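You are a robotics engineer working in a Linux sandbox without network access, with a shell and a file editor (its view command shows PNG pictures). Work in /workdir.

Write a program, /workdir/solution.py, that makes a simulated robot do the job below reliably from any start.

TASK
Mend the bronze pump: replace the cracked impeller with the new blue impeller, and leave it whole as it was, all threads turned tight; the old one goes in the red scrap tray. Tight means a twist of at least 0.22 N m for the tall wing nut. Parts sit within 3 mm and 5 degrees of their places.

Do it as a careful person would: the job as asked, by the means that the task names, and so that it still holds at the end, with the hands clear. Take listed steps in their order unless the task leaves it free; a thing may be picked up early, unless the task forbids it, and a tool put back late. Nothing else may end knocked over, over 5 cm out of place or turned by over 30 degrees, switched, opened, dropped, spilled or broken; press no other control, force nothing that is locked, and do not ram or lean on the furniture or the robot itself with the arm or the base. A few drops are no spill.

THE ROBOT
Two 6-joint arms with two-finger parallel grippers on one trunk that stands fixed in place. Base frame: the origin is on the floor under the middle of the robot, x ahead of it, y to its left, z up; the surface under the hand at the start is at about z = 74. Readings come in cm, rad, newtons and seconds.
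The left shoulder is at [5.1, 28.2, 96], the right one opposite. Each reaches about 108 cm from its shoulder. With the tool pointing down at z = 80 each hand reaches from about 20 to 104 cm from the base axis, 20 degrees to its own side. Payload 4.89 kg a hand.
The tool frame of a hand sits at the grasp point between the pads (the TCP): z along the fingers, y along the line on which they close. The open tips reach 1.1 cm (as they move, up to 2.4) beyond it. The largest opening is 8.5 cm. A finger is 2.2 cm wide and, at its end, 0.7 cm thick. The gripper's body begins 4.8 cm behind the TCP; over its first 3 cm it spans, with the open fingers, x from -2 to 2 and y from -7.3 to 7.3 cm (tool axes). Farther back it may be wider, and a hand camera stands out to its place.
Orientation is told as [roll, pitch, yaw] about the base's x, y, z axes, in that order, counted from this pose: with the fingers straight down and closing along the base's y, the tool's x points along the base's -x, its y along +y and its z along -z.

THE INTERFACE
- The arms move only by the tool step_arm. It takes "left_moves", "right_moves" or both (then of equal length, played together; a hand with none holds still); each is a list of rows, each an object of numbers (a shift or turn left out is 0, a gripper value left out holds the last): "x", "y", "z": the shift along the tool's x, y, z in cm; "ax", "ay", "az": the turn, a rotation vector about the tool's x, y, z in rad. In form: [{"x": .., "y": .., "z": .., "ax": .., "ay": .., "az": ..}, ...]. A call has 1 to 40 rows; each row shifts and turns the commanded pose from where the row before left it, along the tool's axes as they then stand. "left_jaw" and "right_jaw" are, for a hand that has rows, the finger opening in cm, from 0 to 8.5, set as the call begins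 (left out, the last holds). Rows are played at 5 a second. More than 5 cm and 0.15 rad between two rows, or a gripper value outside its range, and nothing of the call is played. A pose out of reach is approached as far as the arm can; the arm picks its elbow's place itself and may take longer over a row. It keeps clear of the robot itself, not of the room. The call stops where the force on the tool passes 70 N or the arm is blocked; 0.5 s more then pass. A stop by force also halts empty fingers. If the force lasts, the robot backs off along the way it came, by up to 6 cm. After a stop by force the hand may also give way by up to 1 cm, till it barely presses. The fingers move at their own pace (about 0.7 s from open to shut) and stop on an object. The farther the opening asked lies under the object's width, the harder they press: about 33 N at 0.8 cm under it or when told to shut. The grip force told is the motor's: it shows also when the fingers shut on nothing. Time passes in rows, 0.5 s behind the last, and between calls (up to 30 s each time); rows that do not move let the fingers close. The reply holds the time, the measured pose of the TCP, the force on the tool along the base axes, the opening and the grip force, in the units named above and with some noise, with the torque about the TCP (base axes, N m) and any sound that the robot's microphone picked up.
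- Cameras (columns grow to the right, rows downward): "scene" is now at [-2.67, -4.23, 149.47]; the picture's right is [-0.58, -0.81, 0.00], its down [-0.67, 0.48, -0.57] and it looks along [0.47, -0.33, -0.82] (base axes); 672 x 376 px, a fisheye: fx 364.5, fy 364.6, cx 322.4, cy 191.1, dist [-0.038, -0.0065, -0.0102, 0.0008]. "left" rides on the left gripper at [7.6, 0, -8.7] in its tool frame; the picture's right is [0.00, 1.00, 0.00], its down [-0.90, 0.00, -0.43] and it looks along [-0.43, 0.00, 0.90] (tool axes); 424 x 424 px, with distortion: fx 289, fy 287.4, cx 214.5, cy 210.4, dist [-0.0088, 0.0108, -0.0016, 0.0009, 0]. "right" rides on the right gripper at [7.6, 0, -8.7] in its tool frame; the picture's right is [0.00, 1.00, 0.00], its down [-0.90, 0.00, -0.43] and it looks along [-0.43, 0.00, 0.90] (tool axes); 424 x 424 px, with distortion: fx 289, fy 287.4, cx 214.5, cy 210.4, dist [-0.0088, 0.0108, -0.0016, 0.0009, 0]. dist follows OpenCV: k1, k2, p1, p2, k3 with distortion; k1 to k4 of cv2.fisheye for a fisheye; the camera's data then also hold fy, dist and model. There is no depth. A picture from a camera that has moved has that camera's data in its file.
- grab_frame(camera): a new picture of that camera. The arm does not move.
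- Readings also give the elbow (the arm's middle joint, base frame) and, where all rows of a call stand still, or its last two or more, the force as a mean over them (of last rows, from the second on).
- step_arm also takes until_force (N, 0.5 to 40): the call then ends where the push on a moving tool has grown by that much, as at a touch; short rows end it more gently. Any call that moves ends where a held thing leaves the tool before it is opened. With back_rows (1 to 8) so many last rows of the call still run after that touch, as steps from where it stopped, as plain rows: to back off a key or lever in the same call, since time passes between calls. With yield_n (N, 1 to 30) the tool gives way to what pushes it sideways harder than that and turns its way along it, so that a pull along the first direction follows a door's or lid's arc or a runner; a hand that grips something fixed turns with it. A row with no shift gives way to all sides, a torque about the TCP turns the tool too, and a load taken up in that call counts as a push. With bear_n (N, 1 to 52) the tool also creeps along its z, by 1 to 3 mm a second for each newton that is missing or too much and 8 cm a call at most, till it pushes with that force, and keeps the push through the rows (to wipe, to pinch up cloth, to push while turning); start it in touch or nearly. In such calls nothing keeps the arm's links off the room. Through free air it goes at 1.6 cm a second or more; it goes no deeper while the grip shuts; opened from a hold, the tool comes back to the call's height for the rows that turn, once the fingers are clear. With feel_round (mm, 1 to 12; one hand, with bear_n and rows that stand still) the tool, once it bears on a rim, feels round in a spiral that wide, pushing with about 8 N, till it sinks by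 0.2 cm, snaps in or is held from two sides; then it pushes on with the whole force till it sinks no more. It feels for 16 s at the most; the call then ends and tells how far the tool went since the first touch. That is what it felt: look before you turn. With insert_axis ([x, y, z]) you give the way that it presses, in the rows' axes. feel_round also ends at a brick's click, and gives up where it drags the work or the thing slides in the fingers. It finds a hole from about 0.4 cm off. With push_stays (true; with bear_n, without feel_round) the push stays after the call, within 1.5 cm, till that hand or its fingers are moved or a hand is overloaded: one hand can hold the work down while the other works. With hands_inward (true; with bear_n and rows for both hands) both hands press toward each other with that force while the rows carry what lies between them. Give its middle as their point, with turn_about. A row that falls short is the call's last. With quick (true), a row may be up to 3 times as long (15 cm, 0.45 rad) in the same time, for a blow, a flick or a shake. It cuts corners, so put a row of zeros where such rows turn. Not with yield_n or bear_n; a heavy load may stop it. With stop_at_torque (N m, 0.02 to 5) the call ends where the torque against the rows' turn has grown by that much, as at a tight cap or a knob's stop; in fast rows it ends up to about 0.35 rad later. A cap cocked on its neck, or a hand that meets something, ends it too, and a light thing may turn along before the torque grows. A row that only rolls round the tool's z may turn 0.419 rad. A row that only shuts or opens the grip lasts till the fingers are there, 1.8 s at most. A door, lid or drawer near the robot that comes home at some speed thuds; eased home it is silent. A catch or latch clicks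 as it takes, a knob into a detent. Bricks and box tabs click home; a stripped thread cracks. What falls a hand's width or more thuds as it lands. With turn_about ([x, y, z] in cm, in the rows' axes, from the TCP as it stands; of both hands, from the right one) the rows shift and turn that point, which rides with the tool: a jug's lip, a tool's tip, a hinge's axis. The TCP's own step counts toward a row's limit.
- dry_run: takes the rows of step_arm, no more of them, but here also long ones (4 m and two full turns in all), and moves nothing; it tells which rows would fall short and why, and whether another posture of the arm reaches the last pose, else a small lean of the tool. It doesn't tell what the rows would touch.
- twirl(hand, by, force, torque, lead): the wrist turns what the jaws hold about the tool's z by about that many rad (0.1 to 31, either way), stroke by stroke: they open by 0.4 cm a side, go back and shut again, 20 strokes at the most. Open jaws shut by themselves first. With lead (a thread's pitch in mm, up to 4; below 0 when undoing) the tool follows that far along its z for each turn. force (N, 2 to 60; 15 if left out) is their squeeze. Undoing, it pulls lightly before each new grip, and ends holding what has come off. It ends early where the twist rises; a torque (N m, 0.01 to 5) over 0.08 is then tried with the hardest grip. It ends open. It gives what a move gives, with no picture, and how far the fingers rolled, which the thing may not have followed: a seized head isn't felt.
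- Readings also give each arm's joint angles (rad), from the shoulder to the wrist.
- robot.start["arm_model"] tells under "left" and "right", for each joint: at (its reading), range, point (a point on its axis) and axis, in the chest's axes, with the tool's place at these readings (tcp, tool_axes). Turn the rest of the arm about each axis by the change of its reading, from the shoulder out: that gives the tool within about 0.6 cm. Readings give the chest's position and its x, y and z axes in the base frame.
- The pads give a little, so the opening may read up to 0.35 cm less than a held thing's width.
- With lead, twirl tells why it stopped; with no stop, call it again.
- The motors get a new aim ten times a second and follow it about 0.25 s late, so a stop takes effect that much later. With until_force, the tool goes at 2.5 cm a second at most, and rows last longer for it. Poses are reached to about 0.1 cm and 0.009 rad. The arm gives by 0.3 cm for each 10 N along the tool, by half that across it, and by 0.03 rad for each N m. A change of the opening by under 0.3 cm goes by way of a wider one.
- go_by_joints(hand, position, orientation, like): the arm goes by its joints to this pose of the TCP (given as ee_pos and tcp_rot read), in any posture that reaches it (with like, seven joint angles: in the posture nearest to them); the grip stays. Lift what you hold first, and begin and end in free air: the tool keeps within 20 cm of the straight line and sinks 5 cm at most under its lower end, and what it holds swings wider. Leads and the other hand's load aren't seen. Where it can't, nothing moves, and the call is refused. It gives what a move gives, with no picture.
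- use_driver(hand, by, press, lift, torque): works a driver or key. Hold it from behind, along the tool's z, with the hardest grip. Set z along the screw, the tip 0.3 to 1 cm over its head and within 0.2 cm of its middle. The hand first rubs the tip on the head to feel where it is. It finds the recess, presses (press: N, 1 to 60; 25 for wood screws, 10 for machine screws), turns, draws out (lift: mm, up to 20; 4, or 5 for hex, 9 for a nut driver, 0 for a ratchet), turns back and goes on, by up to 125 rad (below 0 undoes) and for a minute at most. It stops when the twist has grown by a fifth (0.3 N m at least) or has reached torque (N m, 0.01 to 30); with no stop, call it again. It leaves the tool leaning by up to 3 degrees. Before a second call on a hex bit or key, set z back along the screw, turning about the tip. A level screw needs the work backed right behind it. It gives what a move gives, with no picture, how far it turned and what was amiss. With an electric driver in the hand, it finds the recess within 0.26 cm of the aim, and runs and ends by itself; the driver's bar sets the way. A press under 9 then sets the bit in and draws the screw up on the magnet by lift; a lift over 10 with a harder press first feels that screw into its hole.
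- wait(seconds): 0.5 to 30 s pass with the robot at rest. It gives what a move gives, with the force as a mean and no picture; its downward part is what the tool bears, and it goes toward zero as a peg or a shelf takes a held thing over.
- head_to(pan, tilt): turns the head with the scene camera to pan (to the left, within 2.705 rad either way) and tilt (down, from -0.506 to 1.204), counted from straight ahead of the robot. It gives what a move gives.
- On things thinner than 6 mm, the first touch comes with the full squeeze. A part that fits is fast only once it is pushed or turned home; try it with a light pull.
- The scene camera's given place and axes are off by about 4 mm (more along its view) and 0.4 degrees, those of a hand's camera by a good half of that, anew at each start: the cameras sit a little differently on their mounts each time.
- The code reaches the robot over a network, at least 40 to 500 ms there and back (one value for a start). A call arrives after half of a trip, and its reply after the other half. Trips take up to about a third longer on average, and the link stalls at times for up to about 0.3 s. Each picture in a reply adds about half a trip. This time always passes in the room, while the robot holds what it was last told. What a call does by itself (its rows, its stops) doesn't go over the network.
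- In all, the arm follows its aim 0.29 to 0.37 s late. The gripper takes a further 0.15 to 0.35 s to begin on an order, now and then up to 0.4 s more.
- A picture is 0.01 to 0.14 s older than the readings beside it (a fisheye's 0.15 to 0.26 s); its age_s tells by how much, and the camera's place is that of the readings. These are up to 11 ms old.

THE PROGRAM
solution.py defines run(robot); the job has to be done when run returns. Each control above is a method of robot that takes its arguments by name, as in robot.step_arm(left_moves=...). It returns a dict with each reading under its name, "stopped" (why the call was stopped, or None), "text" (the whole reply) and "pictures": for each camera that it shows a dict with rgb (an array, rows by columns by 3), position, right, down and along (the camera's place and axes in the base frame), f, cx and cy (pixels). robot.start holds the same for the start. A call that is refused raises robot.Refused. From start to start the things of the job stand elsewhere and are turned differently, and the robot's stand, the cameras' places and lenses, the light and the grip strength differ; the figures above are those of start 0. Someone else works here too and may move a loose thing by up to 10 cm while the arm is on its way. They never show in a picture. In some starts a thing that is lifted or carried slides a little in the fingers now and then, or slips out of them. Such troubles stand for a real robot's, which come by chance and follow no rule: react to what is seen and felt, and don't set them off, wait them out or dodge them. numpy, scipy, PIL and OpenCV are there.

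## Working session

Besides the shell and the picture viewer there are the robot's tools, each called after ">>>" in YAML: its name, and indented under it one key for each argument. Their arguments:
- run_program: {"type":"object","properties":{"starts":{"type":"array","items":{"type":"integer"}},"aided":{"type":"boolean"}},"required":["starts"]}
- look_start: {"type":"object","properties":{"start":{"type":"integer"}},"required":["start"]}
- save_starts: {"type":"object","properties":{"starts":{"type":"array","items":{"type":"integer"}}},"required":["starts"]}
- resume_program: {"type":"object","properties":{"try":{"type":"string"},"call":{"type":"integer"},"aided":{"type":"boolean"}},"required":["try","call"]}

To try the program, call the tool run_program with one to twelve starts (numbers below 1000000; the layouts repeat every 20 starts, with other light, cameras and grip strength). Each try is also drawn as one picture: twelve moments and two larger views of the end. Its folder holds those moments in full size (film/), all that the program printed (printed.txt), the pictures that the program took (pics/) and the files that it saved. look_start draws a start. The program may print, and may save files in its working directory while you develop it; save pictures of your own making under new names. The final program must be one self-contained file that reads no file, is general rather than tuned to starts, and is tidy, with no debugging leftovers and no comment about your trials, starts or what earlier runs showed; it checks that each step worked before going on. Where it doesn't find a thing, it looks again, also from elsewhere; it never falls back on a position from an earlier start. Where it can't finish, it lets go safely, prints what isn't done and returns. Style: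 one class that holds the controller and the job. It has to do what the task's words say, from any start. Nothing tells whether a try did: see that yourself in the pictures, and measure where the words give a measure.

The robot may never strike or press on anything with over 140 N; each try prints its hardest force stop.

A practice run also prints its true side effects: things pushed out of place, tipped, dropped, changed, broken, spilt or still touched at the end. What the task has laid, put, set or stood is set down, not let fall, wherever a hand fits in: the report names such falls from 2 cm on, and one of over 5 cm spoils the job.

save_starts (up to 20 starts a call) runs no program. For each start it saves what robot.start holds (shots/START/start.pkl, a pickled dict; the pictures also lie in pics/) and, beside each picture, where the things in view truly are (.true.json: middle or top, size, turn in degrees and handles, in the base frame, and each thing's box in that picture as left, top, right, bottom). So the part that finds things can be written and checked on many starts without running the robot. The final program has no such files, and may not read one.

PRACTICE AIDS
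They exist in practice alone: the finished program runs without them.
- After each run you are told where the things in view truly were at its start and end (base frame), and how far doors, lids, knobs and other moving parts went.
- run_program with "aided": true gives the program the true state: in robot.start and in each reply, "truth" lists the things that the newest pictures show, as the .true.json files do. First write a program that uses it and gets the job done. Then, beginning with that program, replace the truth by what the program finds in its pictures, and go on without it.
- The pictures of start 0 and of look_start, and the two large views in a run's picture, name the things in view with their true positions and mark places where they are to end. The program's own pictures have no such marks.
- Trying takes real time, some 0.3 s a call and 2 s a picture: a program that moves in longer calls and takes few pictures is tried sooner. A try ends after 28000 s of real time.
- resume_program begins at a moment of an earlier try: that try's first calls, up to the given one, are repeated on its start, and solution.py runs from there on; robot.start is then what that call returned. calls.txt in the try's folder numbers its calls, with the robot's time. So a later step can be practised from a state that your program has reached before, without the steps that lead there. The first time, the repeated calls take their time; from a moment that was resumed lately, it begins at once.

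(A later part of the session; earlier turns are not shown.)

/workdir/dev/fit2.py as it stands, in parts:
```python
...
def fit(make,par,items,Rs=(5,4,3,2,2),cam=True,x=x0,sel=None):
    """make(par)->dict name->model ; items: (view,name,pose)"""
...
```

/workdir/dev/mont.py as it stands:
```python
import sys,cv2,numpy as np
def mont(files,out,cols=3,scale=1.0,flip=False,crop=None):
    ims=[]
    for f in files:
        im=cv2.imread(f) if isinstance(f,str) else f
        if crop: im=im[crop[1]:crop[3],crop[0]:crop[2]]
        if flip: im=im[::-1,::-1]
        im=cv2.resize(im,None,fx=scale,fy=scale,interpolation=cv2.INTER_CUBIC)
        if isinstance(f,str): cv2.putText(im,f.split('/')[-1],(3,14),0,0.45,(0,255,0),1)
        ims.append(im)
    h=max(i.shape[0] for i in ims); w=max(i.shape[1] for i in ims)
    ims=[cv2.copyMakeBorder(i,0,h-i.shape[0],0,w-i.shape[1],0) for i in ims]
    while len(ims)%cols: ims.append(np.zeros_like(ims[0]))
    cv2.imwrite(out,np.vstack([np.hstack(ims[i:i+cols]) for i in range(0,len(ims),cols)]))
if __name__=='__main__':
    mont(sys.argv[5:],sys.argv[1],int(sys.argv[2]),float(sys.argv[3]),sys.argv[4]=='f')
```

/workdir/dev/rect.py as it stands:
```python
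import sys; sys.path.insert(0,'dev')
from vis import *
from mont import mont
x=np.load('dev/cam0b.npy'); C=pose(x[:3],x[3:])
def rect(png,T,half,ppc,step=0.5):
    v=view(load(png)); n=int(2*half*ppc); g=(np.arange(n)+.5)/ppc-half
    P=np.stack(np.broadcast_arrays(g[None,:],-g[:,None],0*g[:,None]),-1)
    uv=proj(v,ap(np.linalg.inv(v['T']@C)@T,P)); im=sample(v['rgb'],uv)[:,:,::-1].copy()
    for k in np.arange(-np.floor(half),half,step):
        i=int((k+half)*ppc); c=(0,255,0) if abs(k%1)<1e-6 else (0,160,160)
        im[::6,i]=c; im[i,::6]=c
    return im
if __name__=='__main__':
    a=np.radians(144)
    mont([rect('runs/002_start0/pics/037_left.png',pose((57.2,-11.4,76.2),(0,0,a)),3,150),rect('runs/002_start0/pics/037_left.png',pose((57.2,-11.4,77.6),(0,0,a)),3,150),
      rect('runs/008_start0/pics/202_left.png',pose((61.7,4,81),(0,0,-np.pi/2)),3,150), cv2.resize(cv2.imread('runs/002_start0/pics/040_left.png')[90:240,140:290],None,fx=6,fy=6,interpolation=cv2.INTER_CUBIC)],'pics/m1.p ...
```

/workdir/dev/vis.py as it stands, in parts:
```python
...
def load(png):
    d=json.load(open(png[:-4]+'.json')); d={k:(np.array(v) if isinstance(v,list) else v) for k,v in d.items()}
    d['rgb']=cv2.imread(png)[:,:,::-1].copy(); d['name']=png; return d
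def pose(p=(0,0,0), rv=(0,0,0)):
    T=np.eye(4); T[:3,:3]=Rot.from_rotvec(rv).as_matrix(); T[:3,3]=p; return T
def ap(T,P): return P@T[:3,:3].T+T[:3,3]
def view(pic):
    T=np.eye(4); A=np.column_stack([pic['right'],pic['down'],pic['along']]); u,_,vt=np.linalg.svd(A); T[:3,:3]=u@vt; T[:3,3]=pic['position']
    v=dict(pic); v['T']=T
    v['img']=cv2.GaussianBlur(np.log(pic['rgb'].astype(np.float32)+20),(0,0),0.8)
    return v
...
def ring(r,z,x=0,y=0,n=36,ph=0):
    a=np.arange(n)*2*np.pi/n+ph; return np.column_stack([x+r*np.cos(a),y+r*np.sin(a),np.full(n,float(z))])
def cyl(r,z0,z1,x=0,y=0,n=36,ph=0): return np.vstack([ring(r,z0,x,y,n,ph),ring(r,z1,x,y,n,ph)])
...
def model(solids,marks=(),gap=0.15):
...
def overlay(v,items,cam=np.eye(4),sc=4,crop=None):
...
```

View /workdir/pics/m1.png

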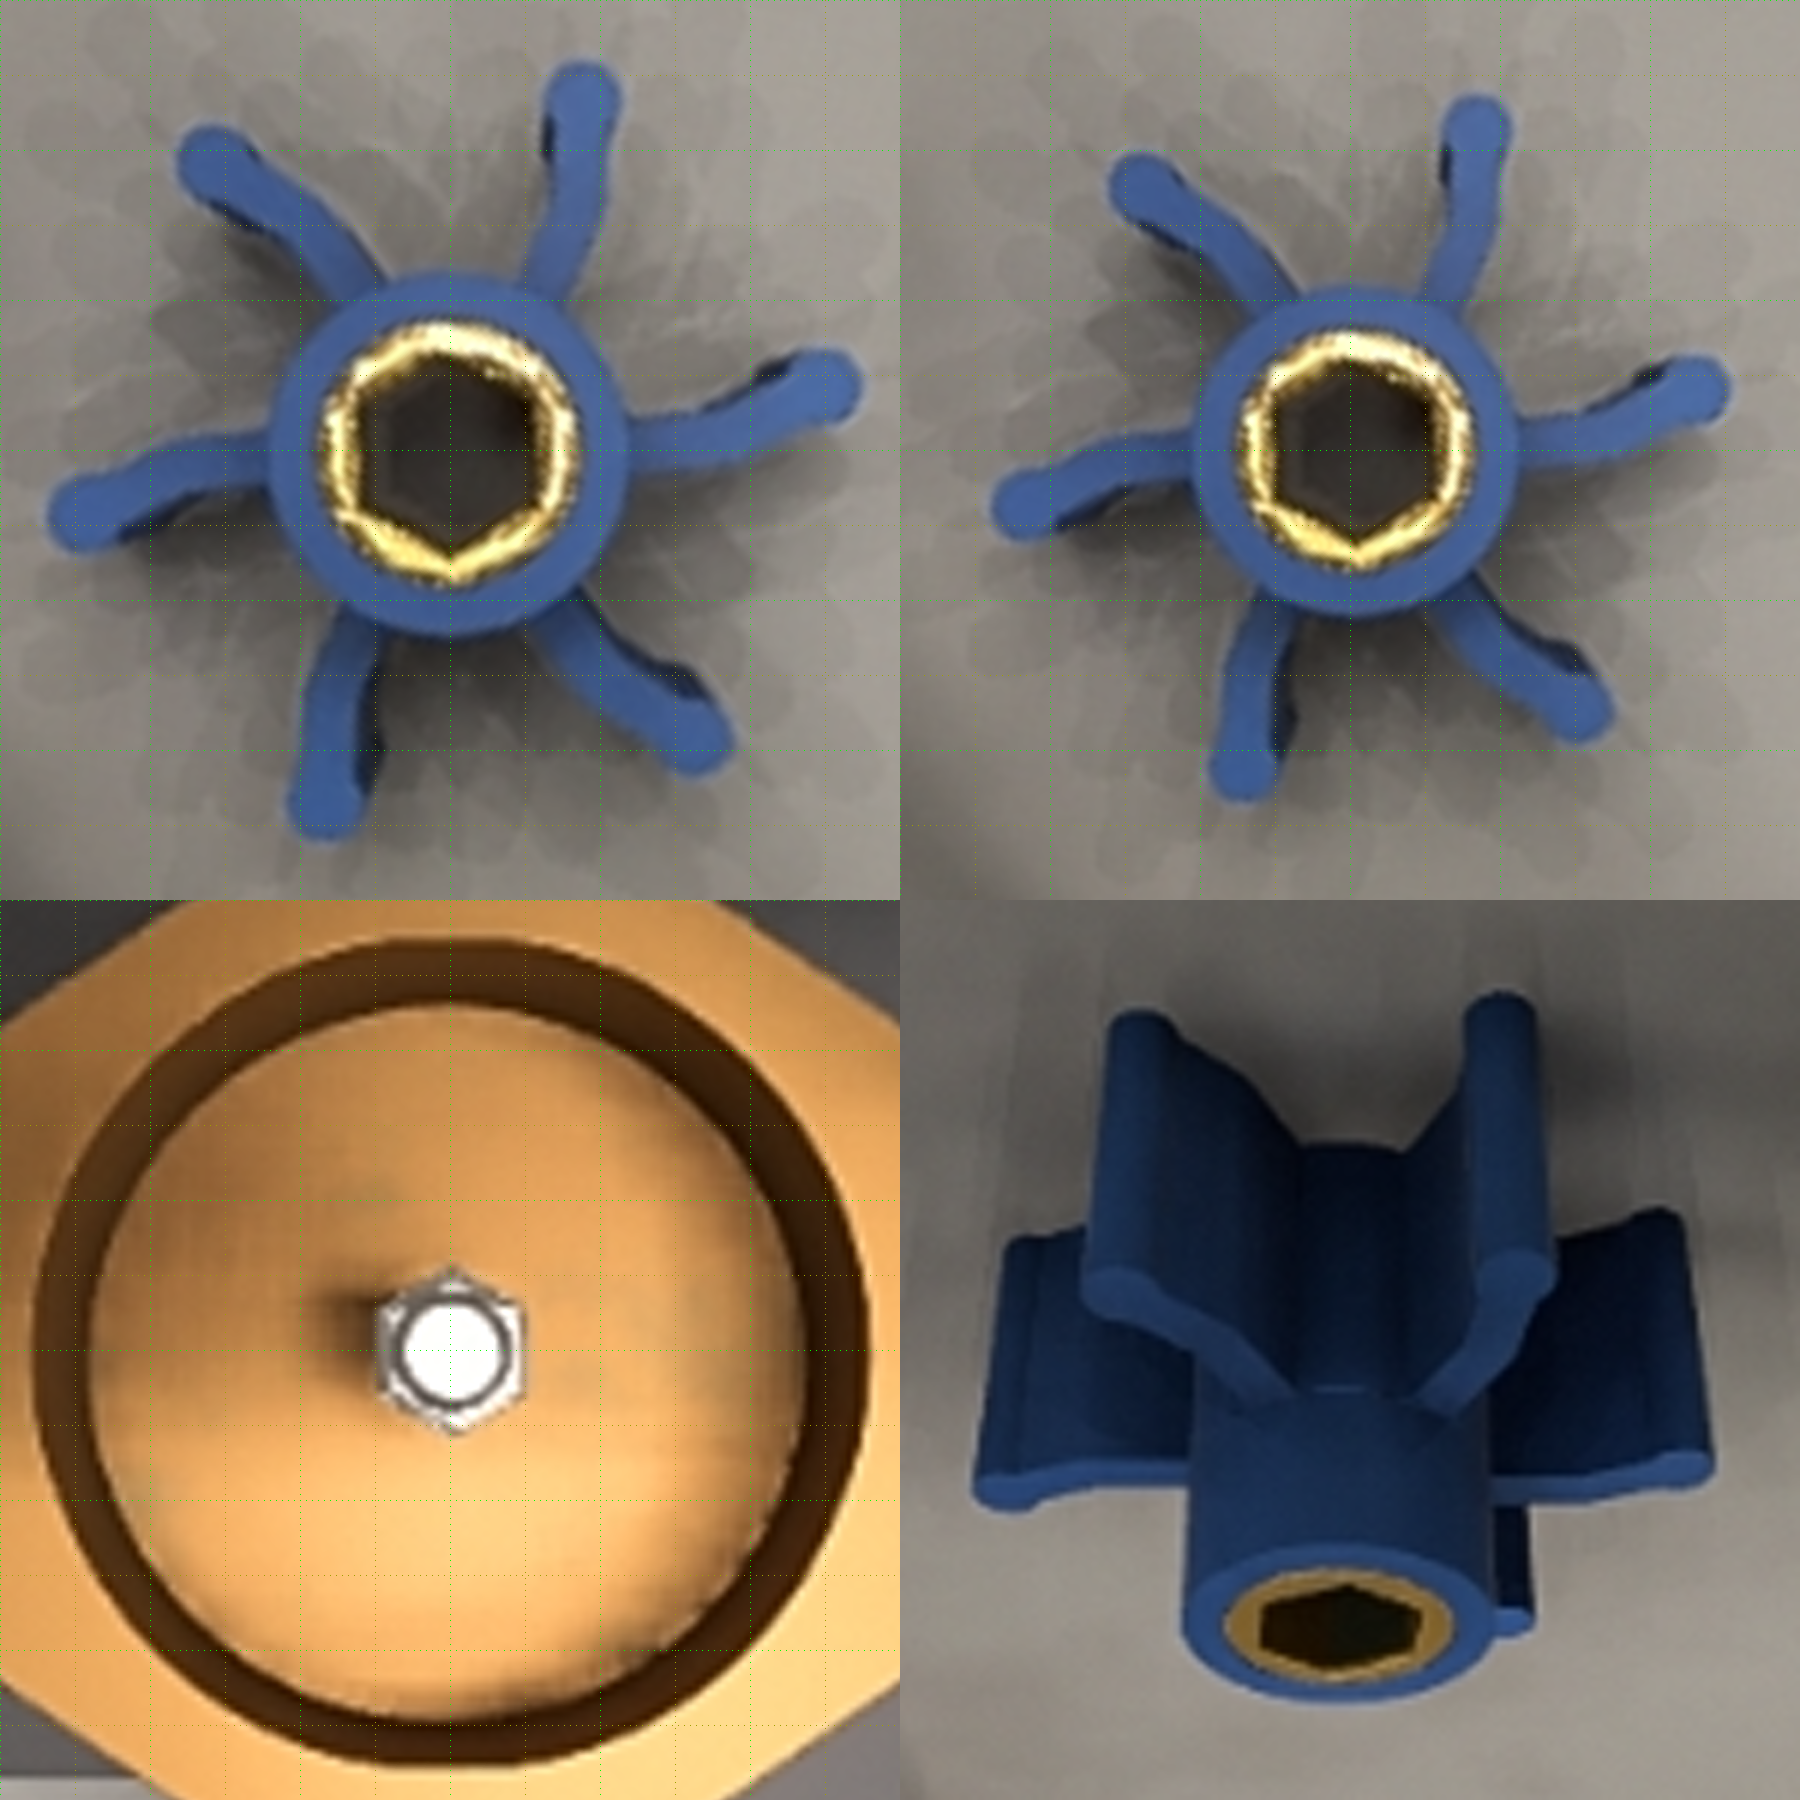

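```bash
cd /workdir && cat > dev/fit3.py <<'EOF'
import sys; sys.path.insert(0,'dev')
from fit2 import *
def imp(p):
    h=p['vh']; S=[cyl(p['hub'],0,3.6)]
    def slab(a,b): 
        a,b=np.array(a),np.array(b); n=np.array([-(b-a)[1],(b-a)[0]]); n*=p['t']/np.linalg.norm(n)
        return np.array([[*q,z] for q in (a+n,a-n,b+n,b-n) for z in (0,h)])
    for k in range(6):
        T=pose(rv=(0,0,k*np.pi/3))
        S+=[ap(T,s) for s in (slab((0.9,p['y0']),(1.75,p['y1'])),slab((1.72,p['y1']-0.01),(p['tx'],p['ty'])),cyl(p['tr'],0,h,p['tx'],p['ty'],12))]
    return model(S,[(ring(p['br'],3.6),up),(ring(p['hx'],3.6,n=6,ph=np.pi/2),up)])
def make(p): return dict(imp=imp(p))
par=dict(vh=2.2,hub=1.1,t=0.18,y0=0,y1=0.1,tx=2.5,ty=0.43,tr=0.25,br=0.8,hx=0.62)
P0=pose((57.2,-11.4,74),(0,0,np.radians(144)))
I=[(view(load(f'runs/002_start0/pics/{n}_left.png')),'imp',P0) for n in ('032','035','037','040')]
x=np.load('dev/cam0b.npy')
par,x=fit(make,par,I,Rs=(3,2,2),x=x)
M=make(par); C=pose(x[:3],x[3:])
ims=[overlay(I[i][0],[(M[I[i][1]],P0)],C,6,75) for i in (1,3)]
from rect import rect
T=pose((62.7,-23.5,77.2),(0,0,-np.pi/2))
ims+=[rect('runs/008_start0/pics/191_left.png',T,7.5,60),rect('runs/008_start0/pics/195_left.png',T,7.5,60)]
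mont(ims,'pics/m1.png',2)
EOF
time python3 dev/fit3.py
```

```text
3 [ 0.056 -0.1    0.696 -0.006  0.001 -0.006] med 0.253
2 [ 0.044 -0.1    0.708 -0.007  0.002 -0.008] med 0.222
2 [ 0.044 -0.1    0.712 -0.007  0.002 -0.007] med 0.216
{'vh': 2.346, 'hub': 1.111, 't': 0.185, 'y0': 0.001, 'y1': 0.098, 'tx': 2.431, 'ty': 0.44, 'tr': 0.265, 'br': 0.803, 'hx': 0.626}
real	0m4.522s
user	0m4.896s
sys	0m0.273s
```

View /workdir/pics/m1.png

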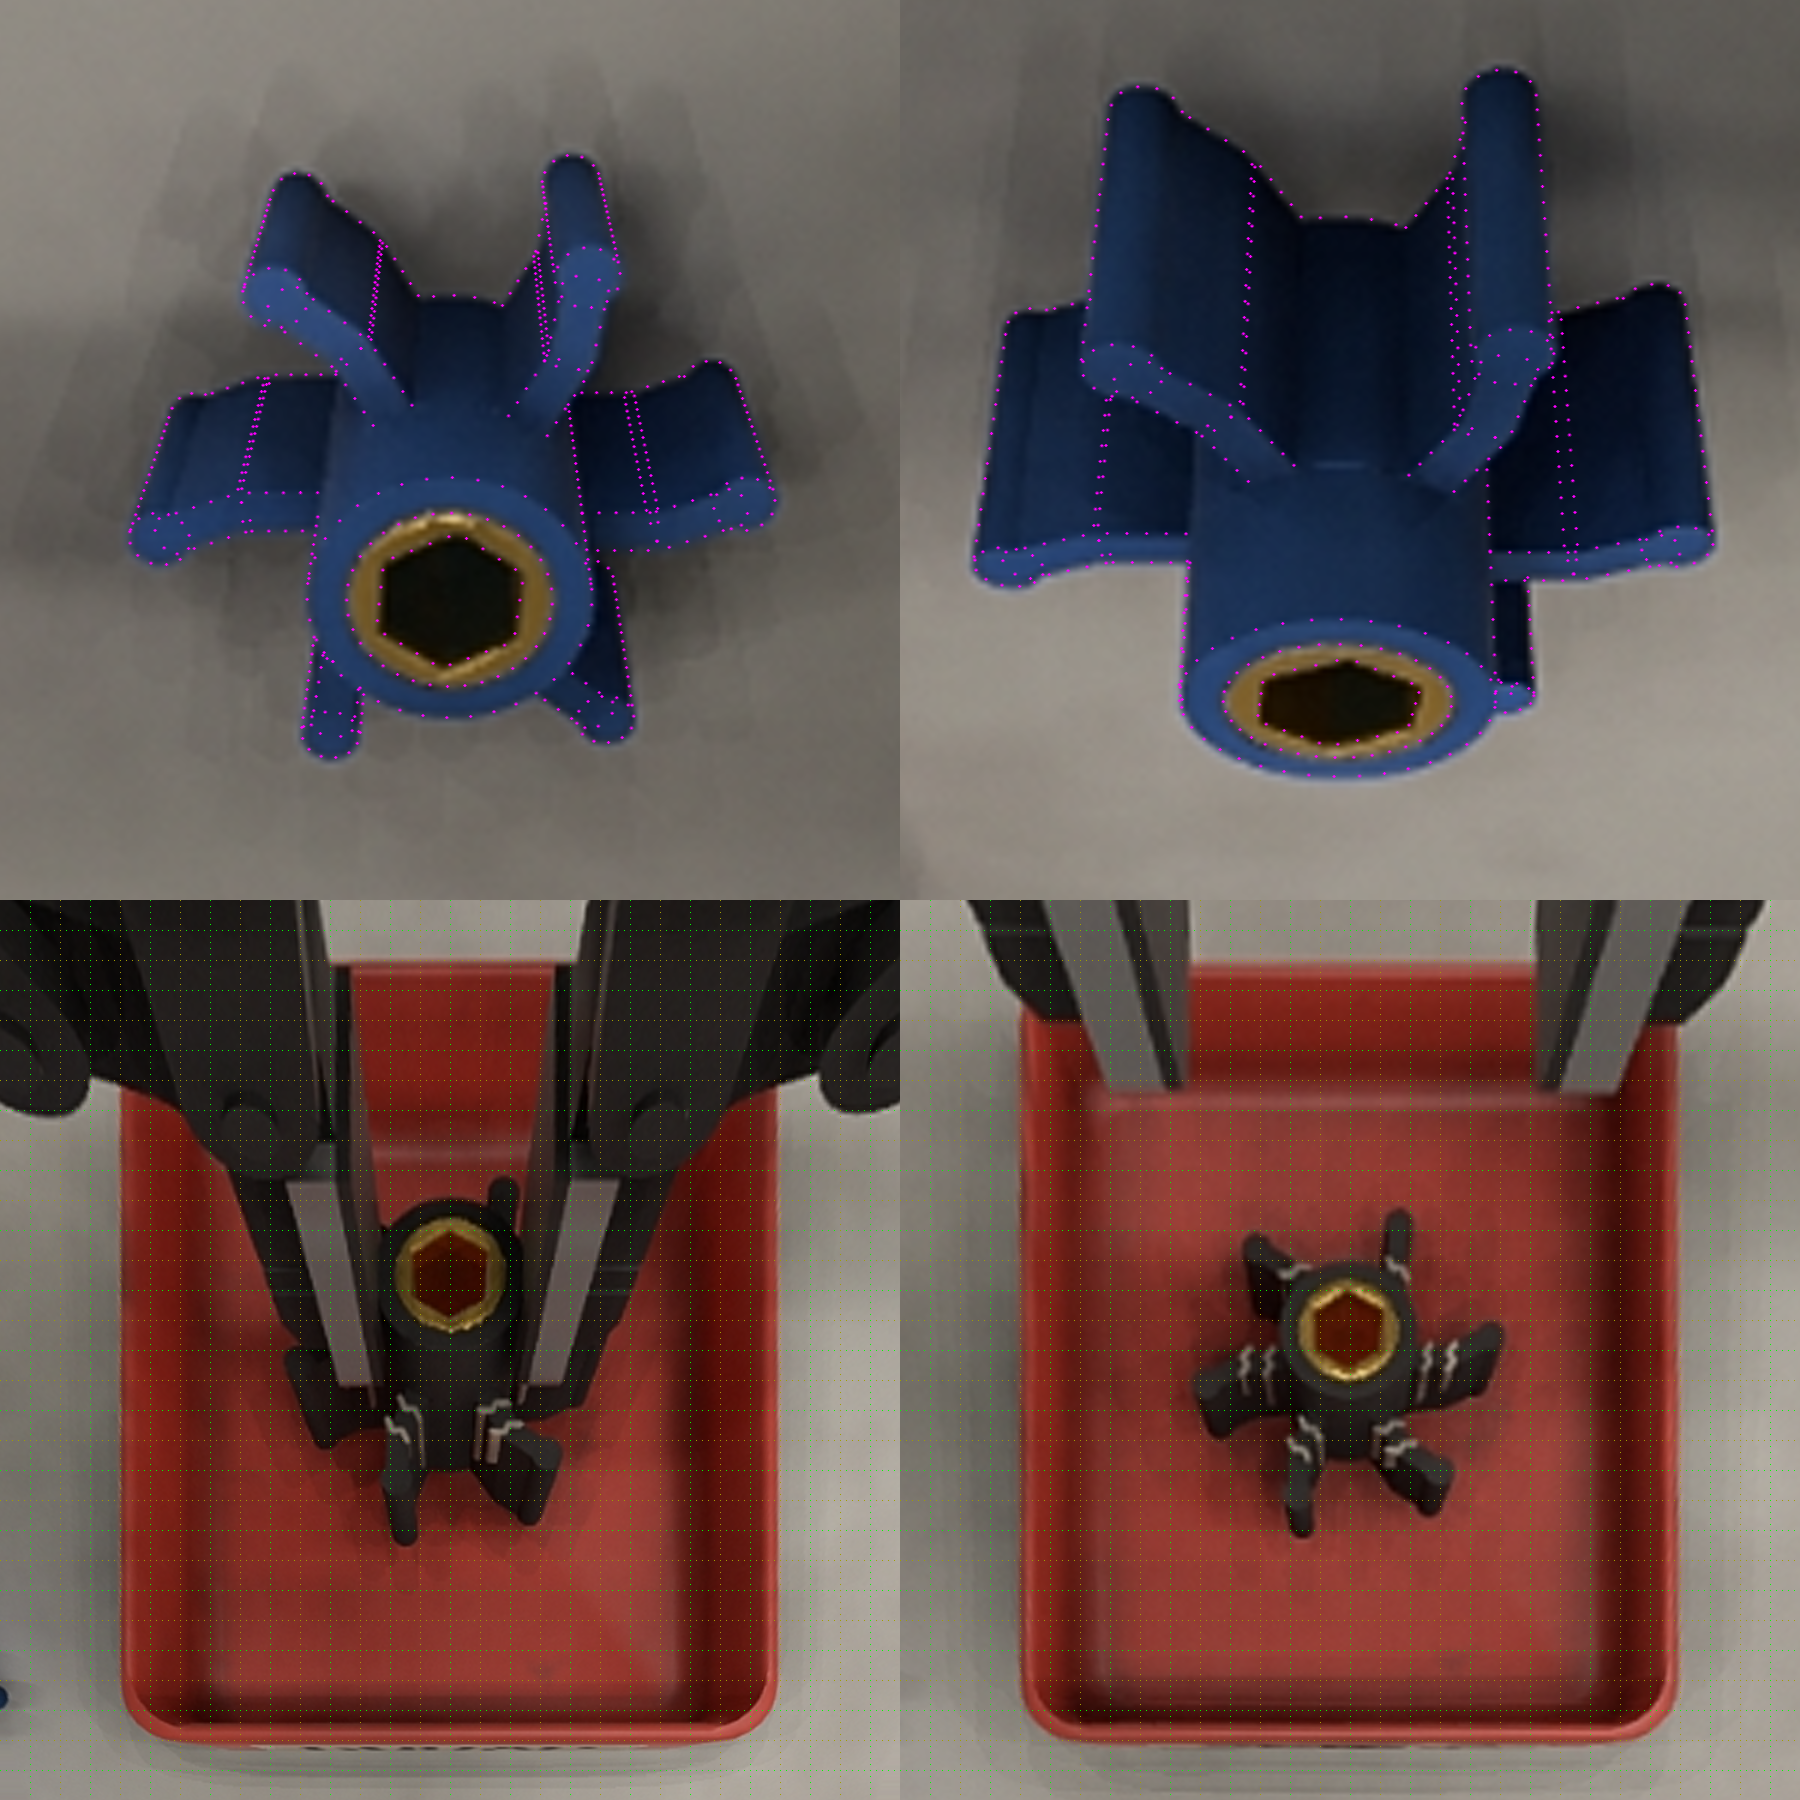

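```bash
cd /workdir && cat > dev/lay.py <<'EOF'
import json,numpy as np,pickle
for s in range(20):
    th={}
    for c in ('scene','left','right'):
        for t in json.load(open(f'shots/{s}/pics/000_{c}.true.json'))['things']:
            if 'centre' in t: th[t['name']]=t
    P=[np.array(th[n]['centre'][:2]) for n in ('bronze pump body','blue impeller','red scrap tray')]
    st=pickle.load(open(f'shots/{s}/start.pkl','rb'))
    L=[round(np.linalg.norm(p-[6,42])) for p in P]; R=[round(np.linalg.norm(p-[6,-42])) for p in P]
    oth={n:np.round(np.array(t['centre'][:2])-P[0]).astype(int).tolist() for n,t in th.items() if not any(k in n for k in('pump','impeller','tray','nut','cover'))}
    print(s,P[0],(P[1]-P[0]).round(),(P[2]-P[0]).round(),th['red scrap tray']['yaw'],'L',L,'R',R,oth)
print([k for k in st]); print(st['arm_model']['left'])
EOF
python3 dev/lay.py; python3 dev/mont.py pics/m1.png 3 0.95 n shots/{1,2,3,5,6,8,11,14,17,18,19,13}/pics/000_scene.png
```

```text
0 [61.7  4. ] [ -4. -15.] [  1. -28.] -90.0 L [67, 74, 87] R [72, 60, 60] {'blue towel': [1, -47], 'leaflet': [22, 5], 'red wiper': [7, -70]}
1 [61.7 14. ] [-11. -22.] [  1. -28.] -90.0 L [62, 67, 79] R [79, 57, 63] {'blue towel': [1, -47], 'leaflet': [30, -11]}
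2 [66.7 14. ] [11. -3.] [  1. -28.] -90.0 L [67, 78, 83] R [83, 89, 68] {'blue towel': [1, -47]}
3 [71.7  9. ] [ -4. -15.] [  1. -28.] -90.0 L [74, 78, 90] R [83, 72, 71] {'blue towel': [1, -47], 'red wiper': [7, -70]}
4 [66.7  9. ] [-20. -11.] [  1. -28.] -90.0 L [69, 60, 86] R [79, 57, 66] {'blue towel': [1, -47]}
5 [56.7 14. ] [  8. -16.] [  1. -28.] -90.0 L [58, 73, 76] R [76, 71, 59] {'blue towel': [1, -47], 'leaflet': [28, 12]}
6 [71.7 -1. ] [  6. -15.] [  1. -28.] -90.0 L [79, 92, 97] R [77, 76, 68] {'blue towel': [1, -47], 'red wiper': [7, -70]}
7 [66.7  4. ] [-12.  -8.] [  1. -28.] -90.0 L [72, 67, 90] R [76, 62, 64] {'blue towel': [1, -47], 'leaflet': [19, 8]}
8 [66.7  9. ] [-11.  -9.] [  1. -28.] -90.0 L [69, 65, 86] R [79, 65, 66] {'blue towel': [1, -47], 'leaflet': [26, 6]}
9 [71.7  4. ] [-21. -11.] [  4. -19.] 34.0 L [76, 66, 90] R [80, 57, 75] {'blue towel': [1, -47]}
10 [66.7 14. ] [ -0. -15.] [  1. -28.] -90.0 L [67, 74, 83] R [83, 73, 68] {'blue towel': [1, -47], 'leaflet': [29, 10]}
11 [66.7 19. ] [  4. -14.] [-11. -20.] -110.0 L [65, 74, 66] R [86, 80, 64] {'blue towel': [1, -47]}
12 [61.7  9. ] [-17.  -4.] [  4. -20.] 43.0 L [65, 54, 80] R [76, 61, 68] {'blue towel': [1, -47], 'leaflet': [27, -5]}
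13 [66.7 -1. ] [-12. -12.] [  1. -28.] -90.0 L [74, 74, 94] R [73, 57, 63] {'blue towel': [1, -47], 'leaflet': [22, -1]}
14 [61.7 19. ] [-11.  -3.] [  1. -28.] -90.0 L [60, 52, 76] R [83, 73, 66] {'blue towel': [1, -47]}
15 [61.7 -1. ] [  2. -14.] [  1. -28.] -90.0 L [70, 81, 90] R [69, 63, 58] {'blue towel': [1, -47], 'leaflet': [21, -7]}
16 [71.7  4. ] [-14.  11.] [ -9. -21.] -30.0 L [76, 58, 82] R [80, 77, 62] {'blue towel': [1, -47]}
17 [76.7 14. ] [-14.  -4.] [ -1. -24.] -89.0 L [76, 65, 87] R [90, 76, 77] {'blue towel': [1, -47]}
18 [71.7  4. ] [  8. -18.] [ -8. -18.] -20.0 L [76, 92, 81] R [80, 79, 64] {'blue towel': [1, -47], 'leaflet': [19, 13]}
19 [66.7  9. ] [-13. -13.] [  1. -28.] -90.0 L [69, 66, 86] R [79, 60, 66] {'blue towel': [1, -47], 'leaflet': [25, 2]}
['stopped', 'text', 't', 'left_ee_pos', 'left_tcp_rot', 'left_force', 'left_moment', 'left_grip_width', 'left_grasp_force', 'left_joint angles', 'left_elbow', 'right_ee_pos', 'right_tcp_rot', 'right_force', 'right_moment', 'right_grip_width', 'right_grasp_force', 'right_joint angles', 'right_elbow', 'chest position', 'chest axes', 'head pan, tilt', 'pictures', 'arm_model']
{'at': [0.05917, -0.00175, 0.0, 1.67552, 1.67395, 1.57045, 0.05934], 'range': [[-2.96706, 2.96706], [-1.65806, 1.95477], [0.0, 0.0], [0.03491, 2.86234], [-1.15192, 4.76475], [-2.96706, 2.96706], [-3.05433, 3.05433]], 'point': [[6.0, 42.0, 0.0], [5.19, 28.22, 0.0], [5.19, 28.22, 0.0], [5.88, 41.31, 42.5], [44.81, 39.0, 38.47], [44.06, 26.32, 38.47], [54.04, 25.73, 28.47]], 'axis': [[0.0, 0.0, -1.0], [0.0591, 0.9983, 0.0], [0.0, 0.0, 0.0], [0.0591, 0.9983, 0.0], [-0.0591, -0.9983, 0.0], [0.9983, -0.0591, 0.0002], [-0.0002, 0.0003, 1.0]], 'slides': [False, False, False, False, False, False, False], 'tcp': [54.05, 25.73, 14.27], 'tool_axes':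 [[-1.0, -0.0002, -0.0002], [-0.0002, 1.0, -0.0003], [0.0002, -0.0003, -1.0]]}
```

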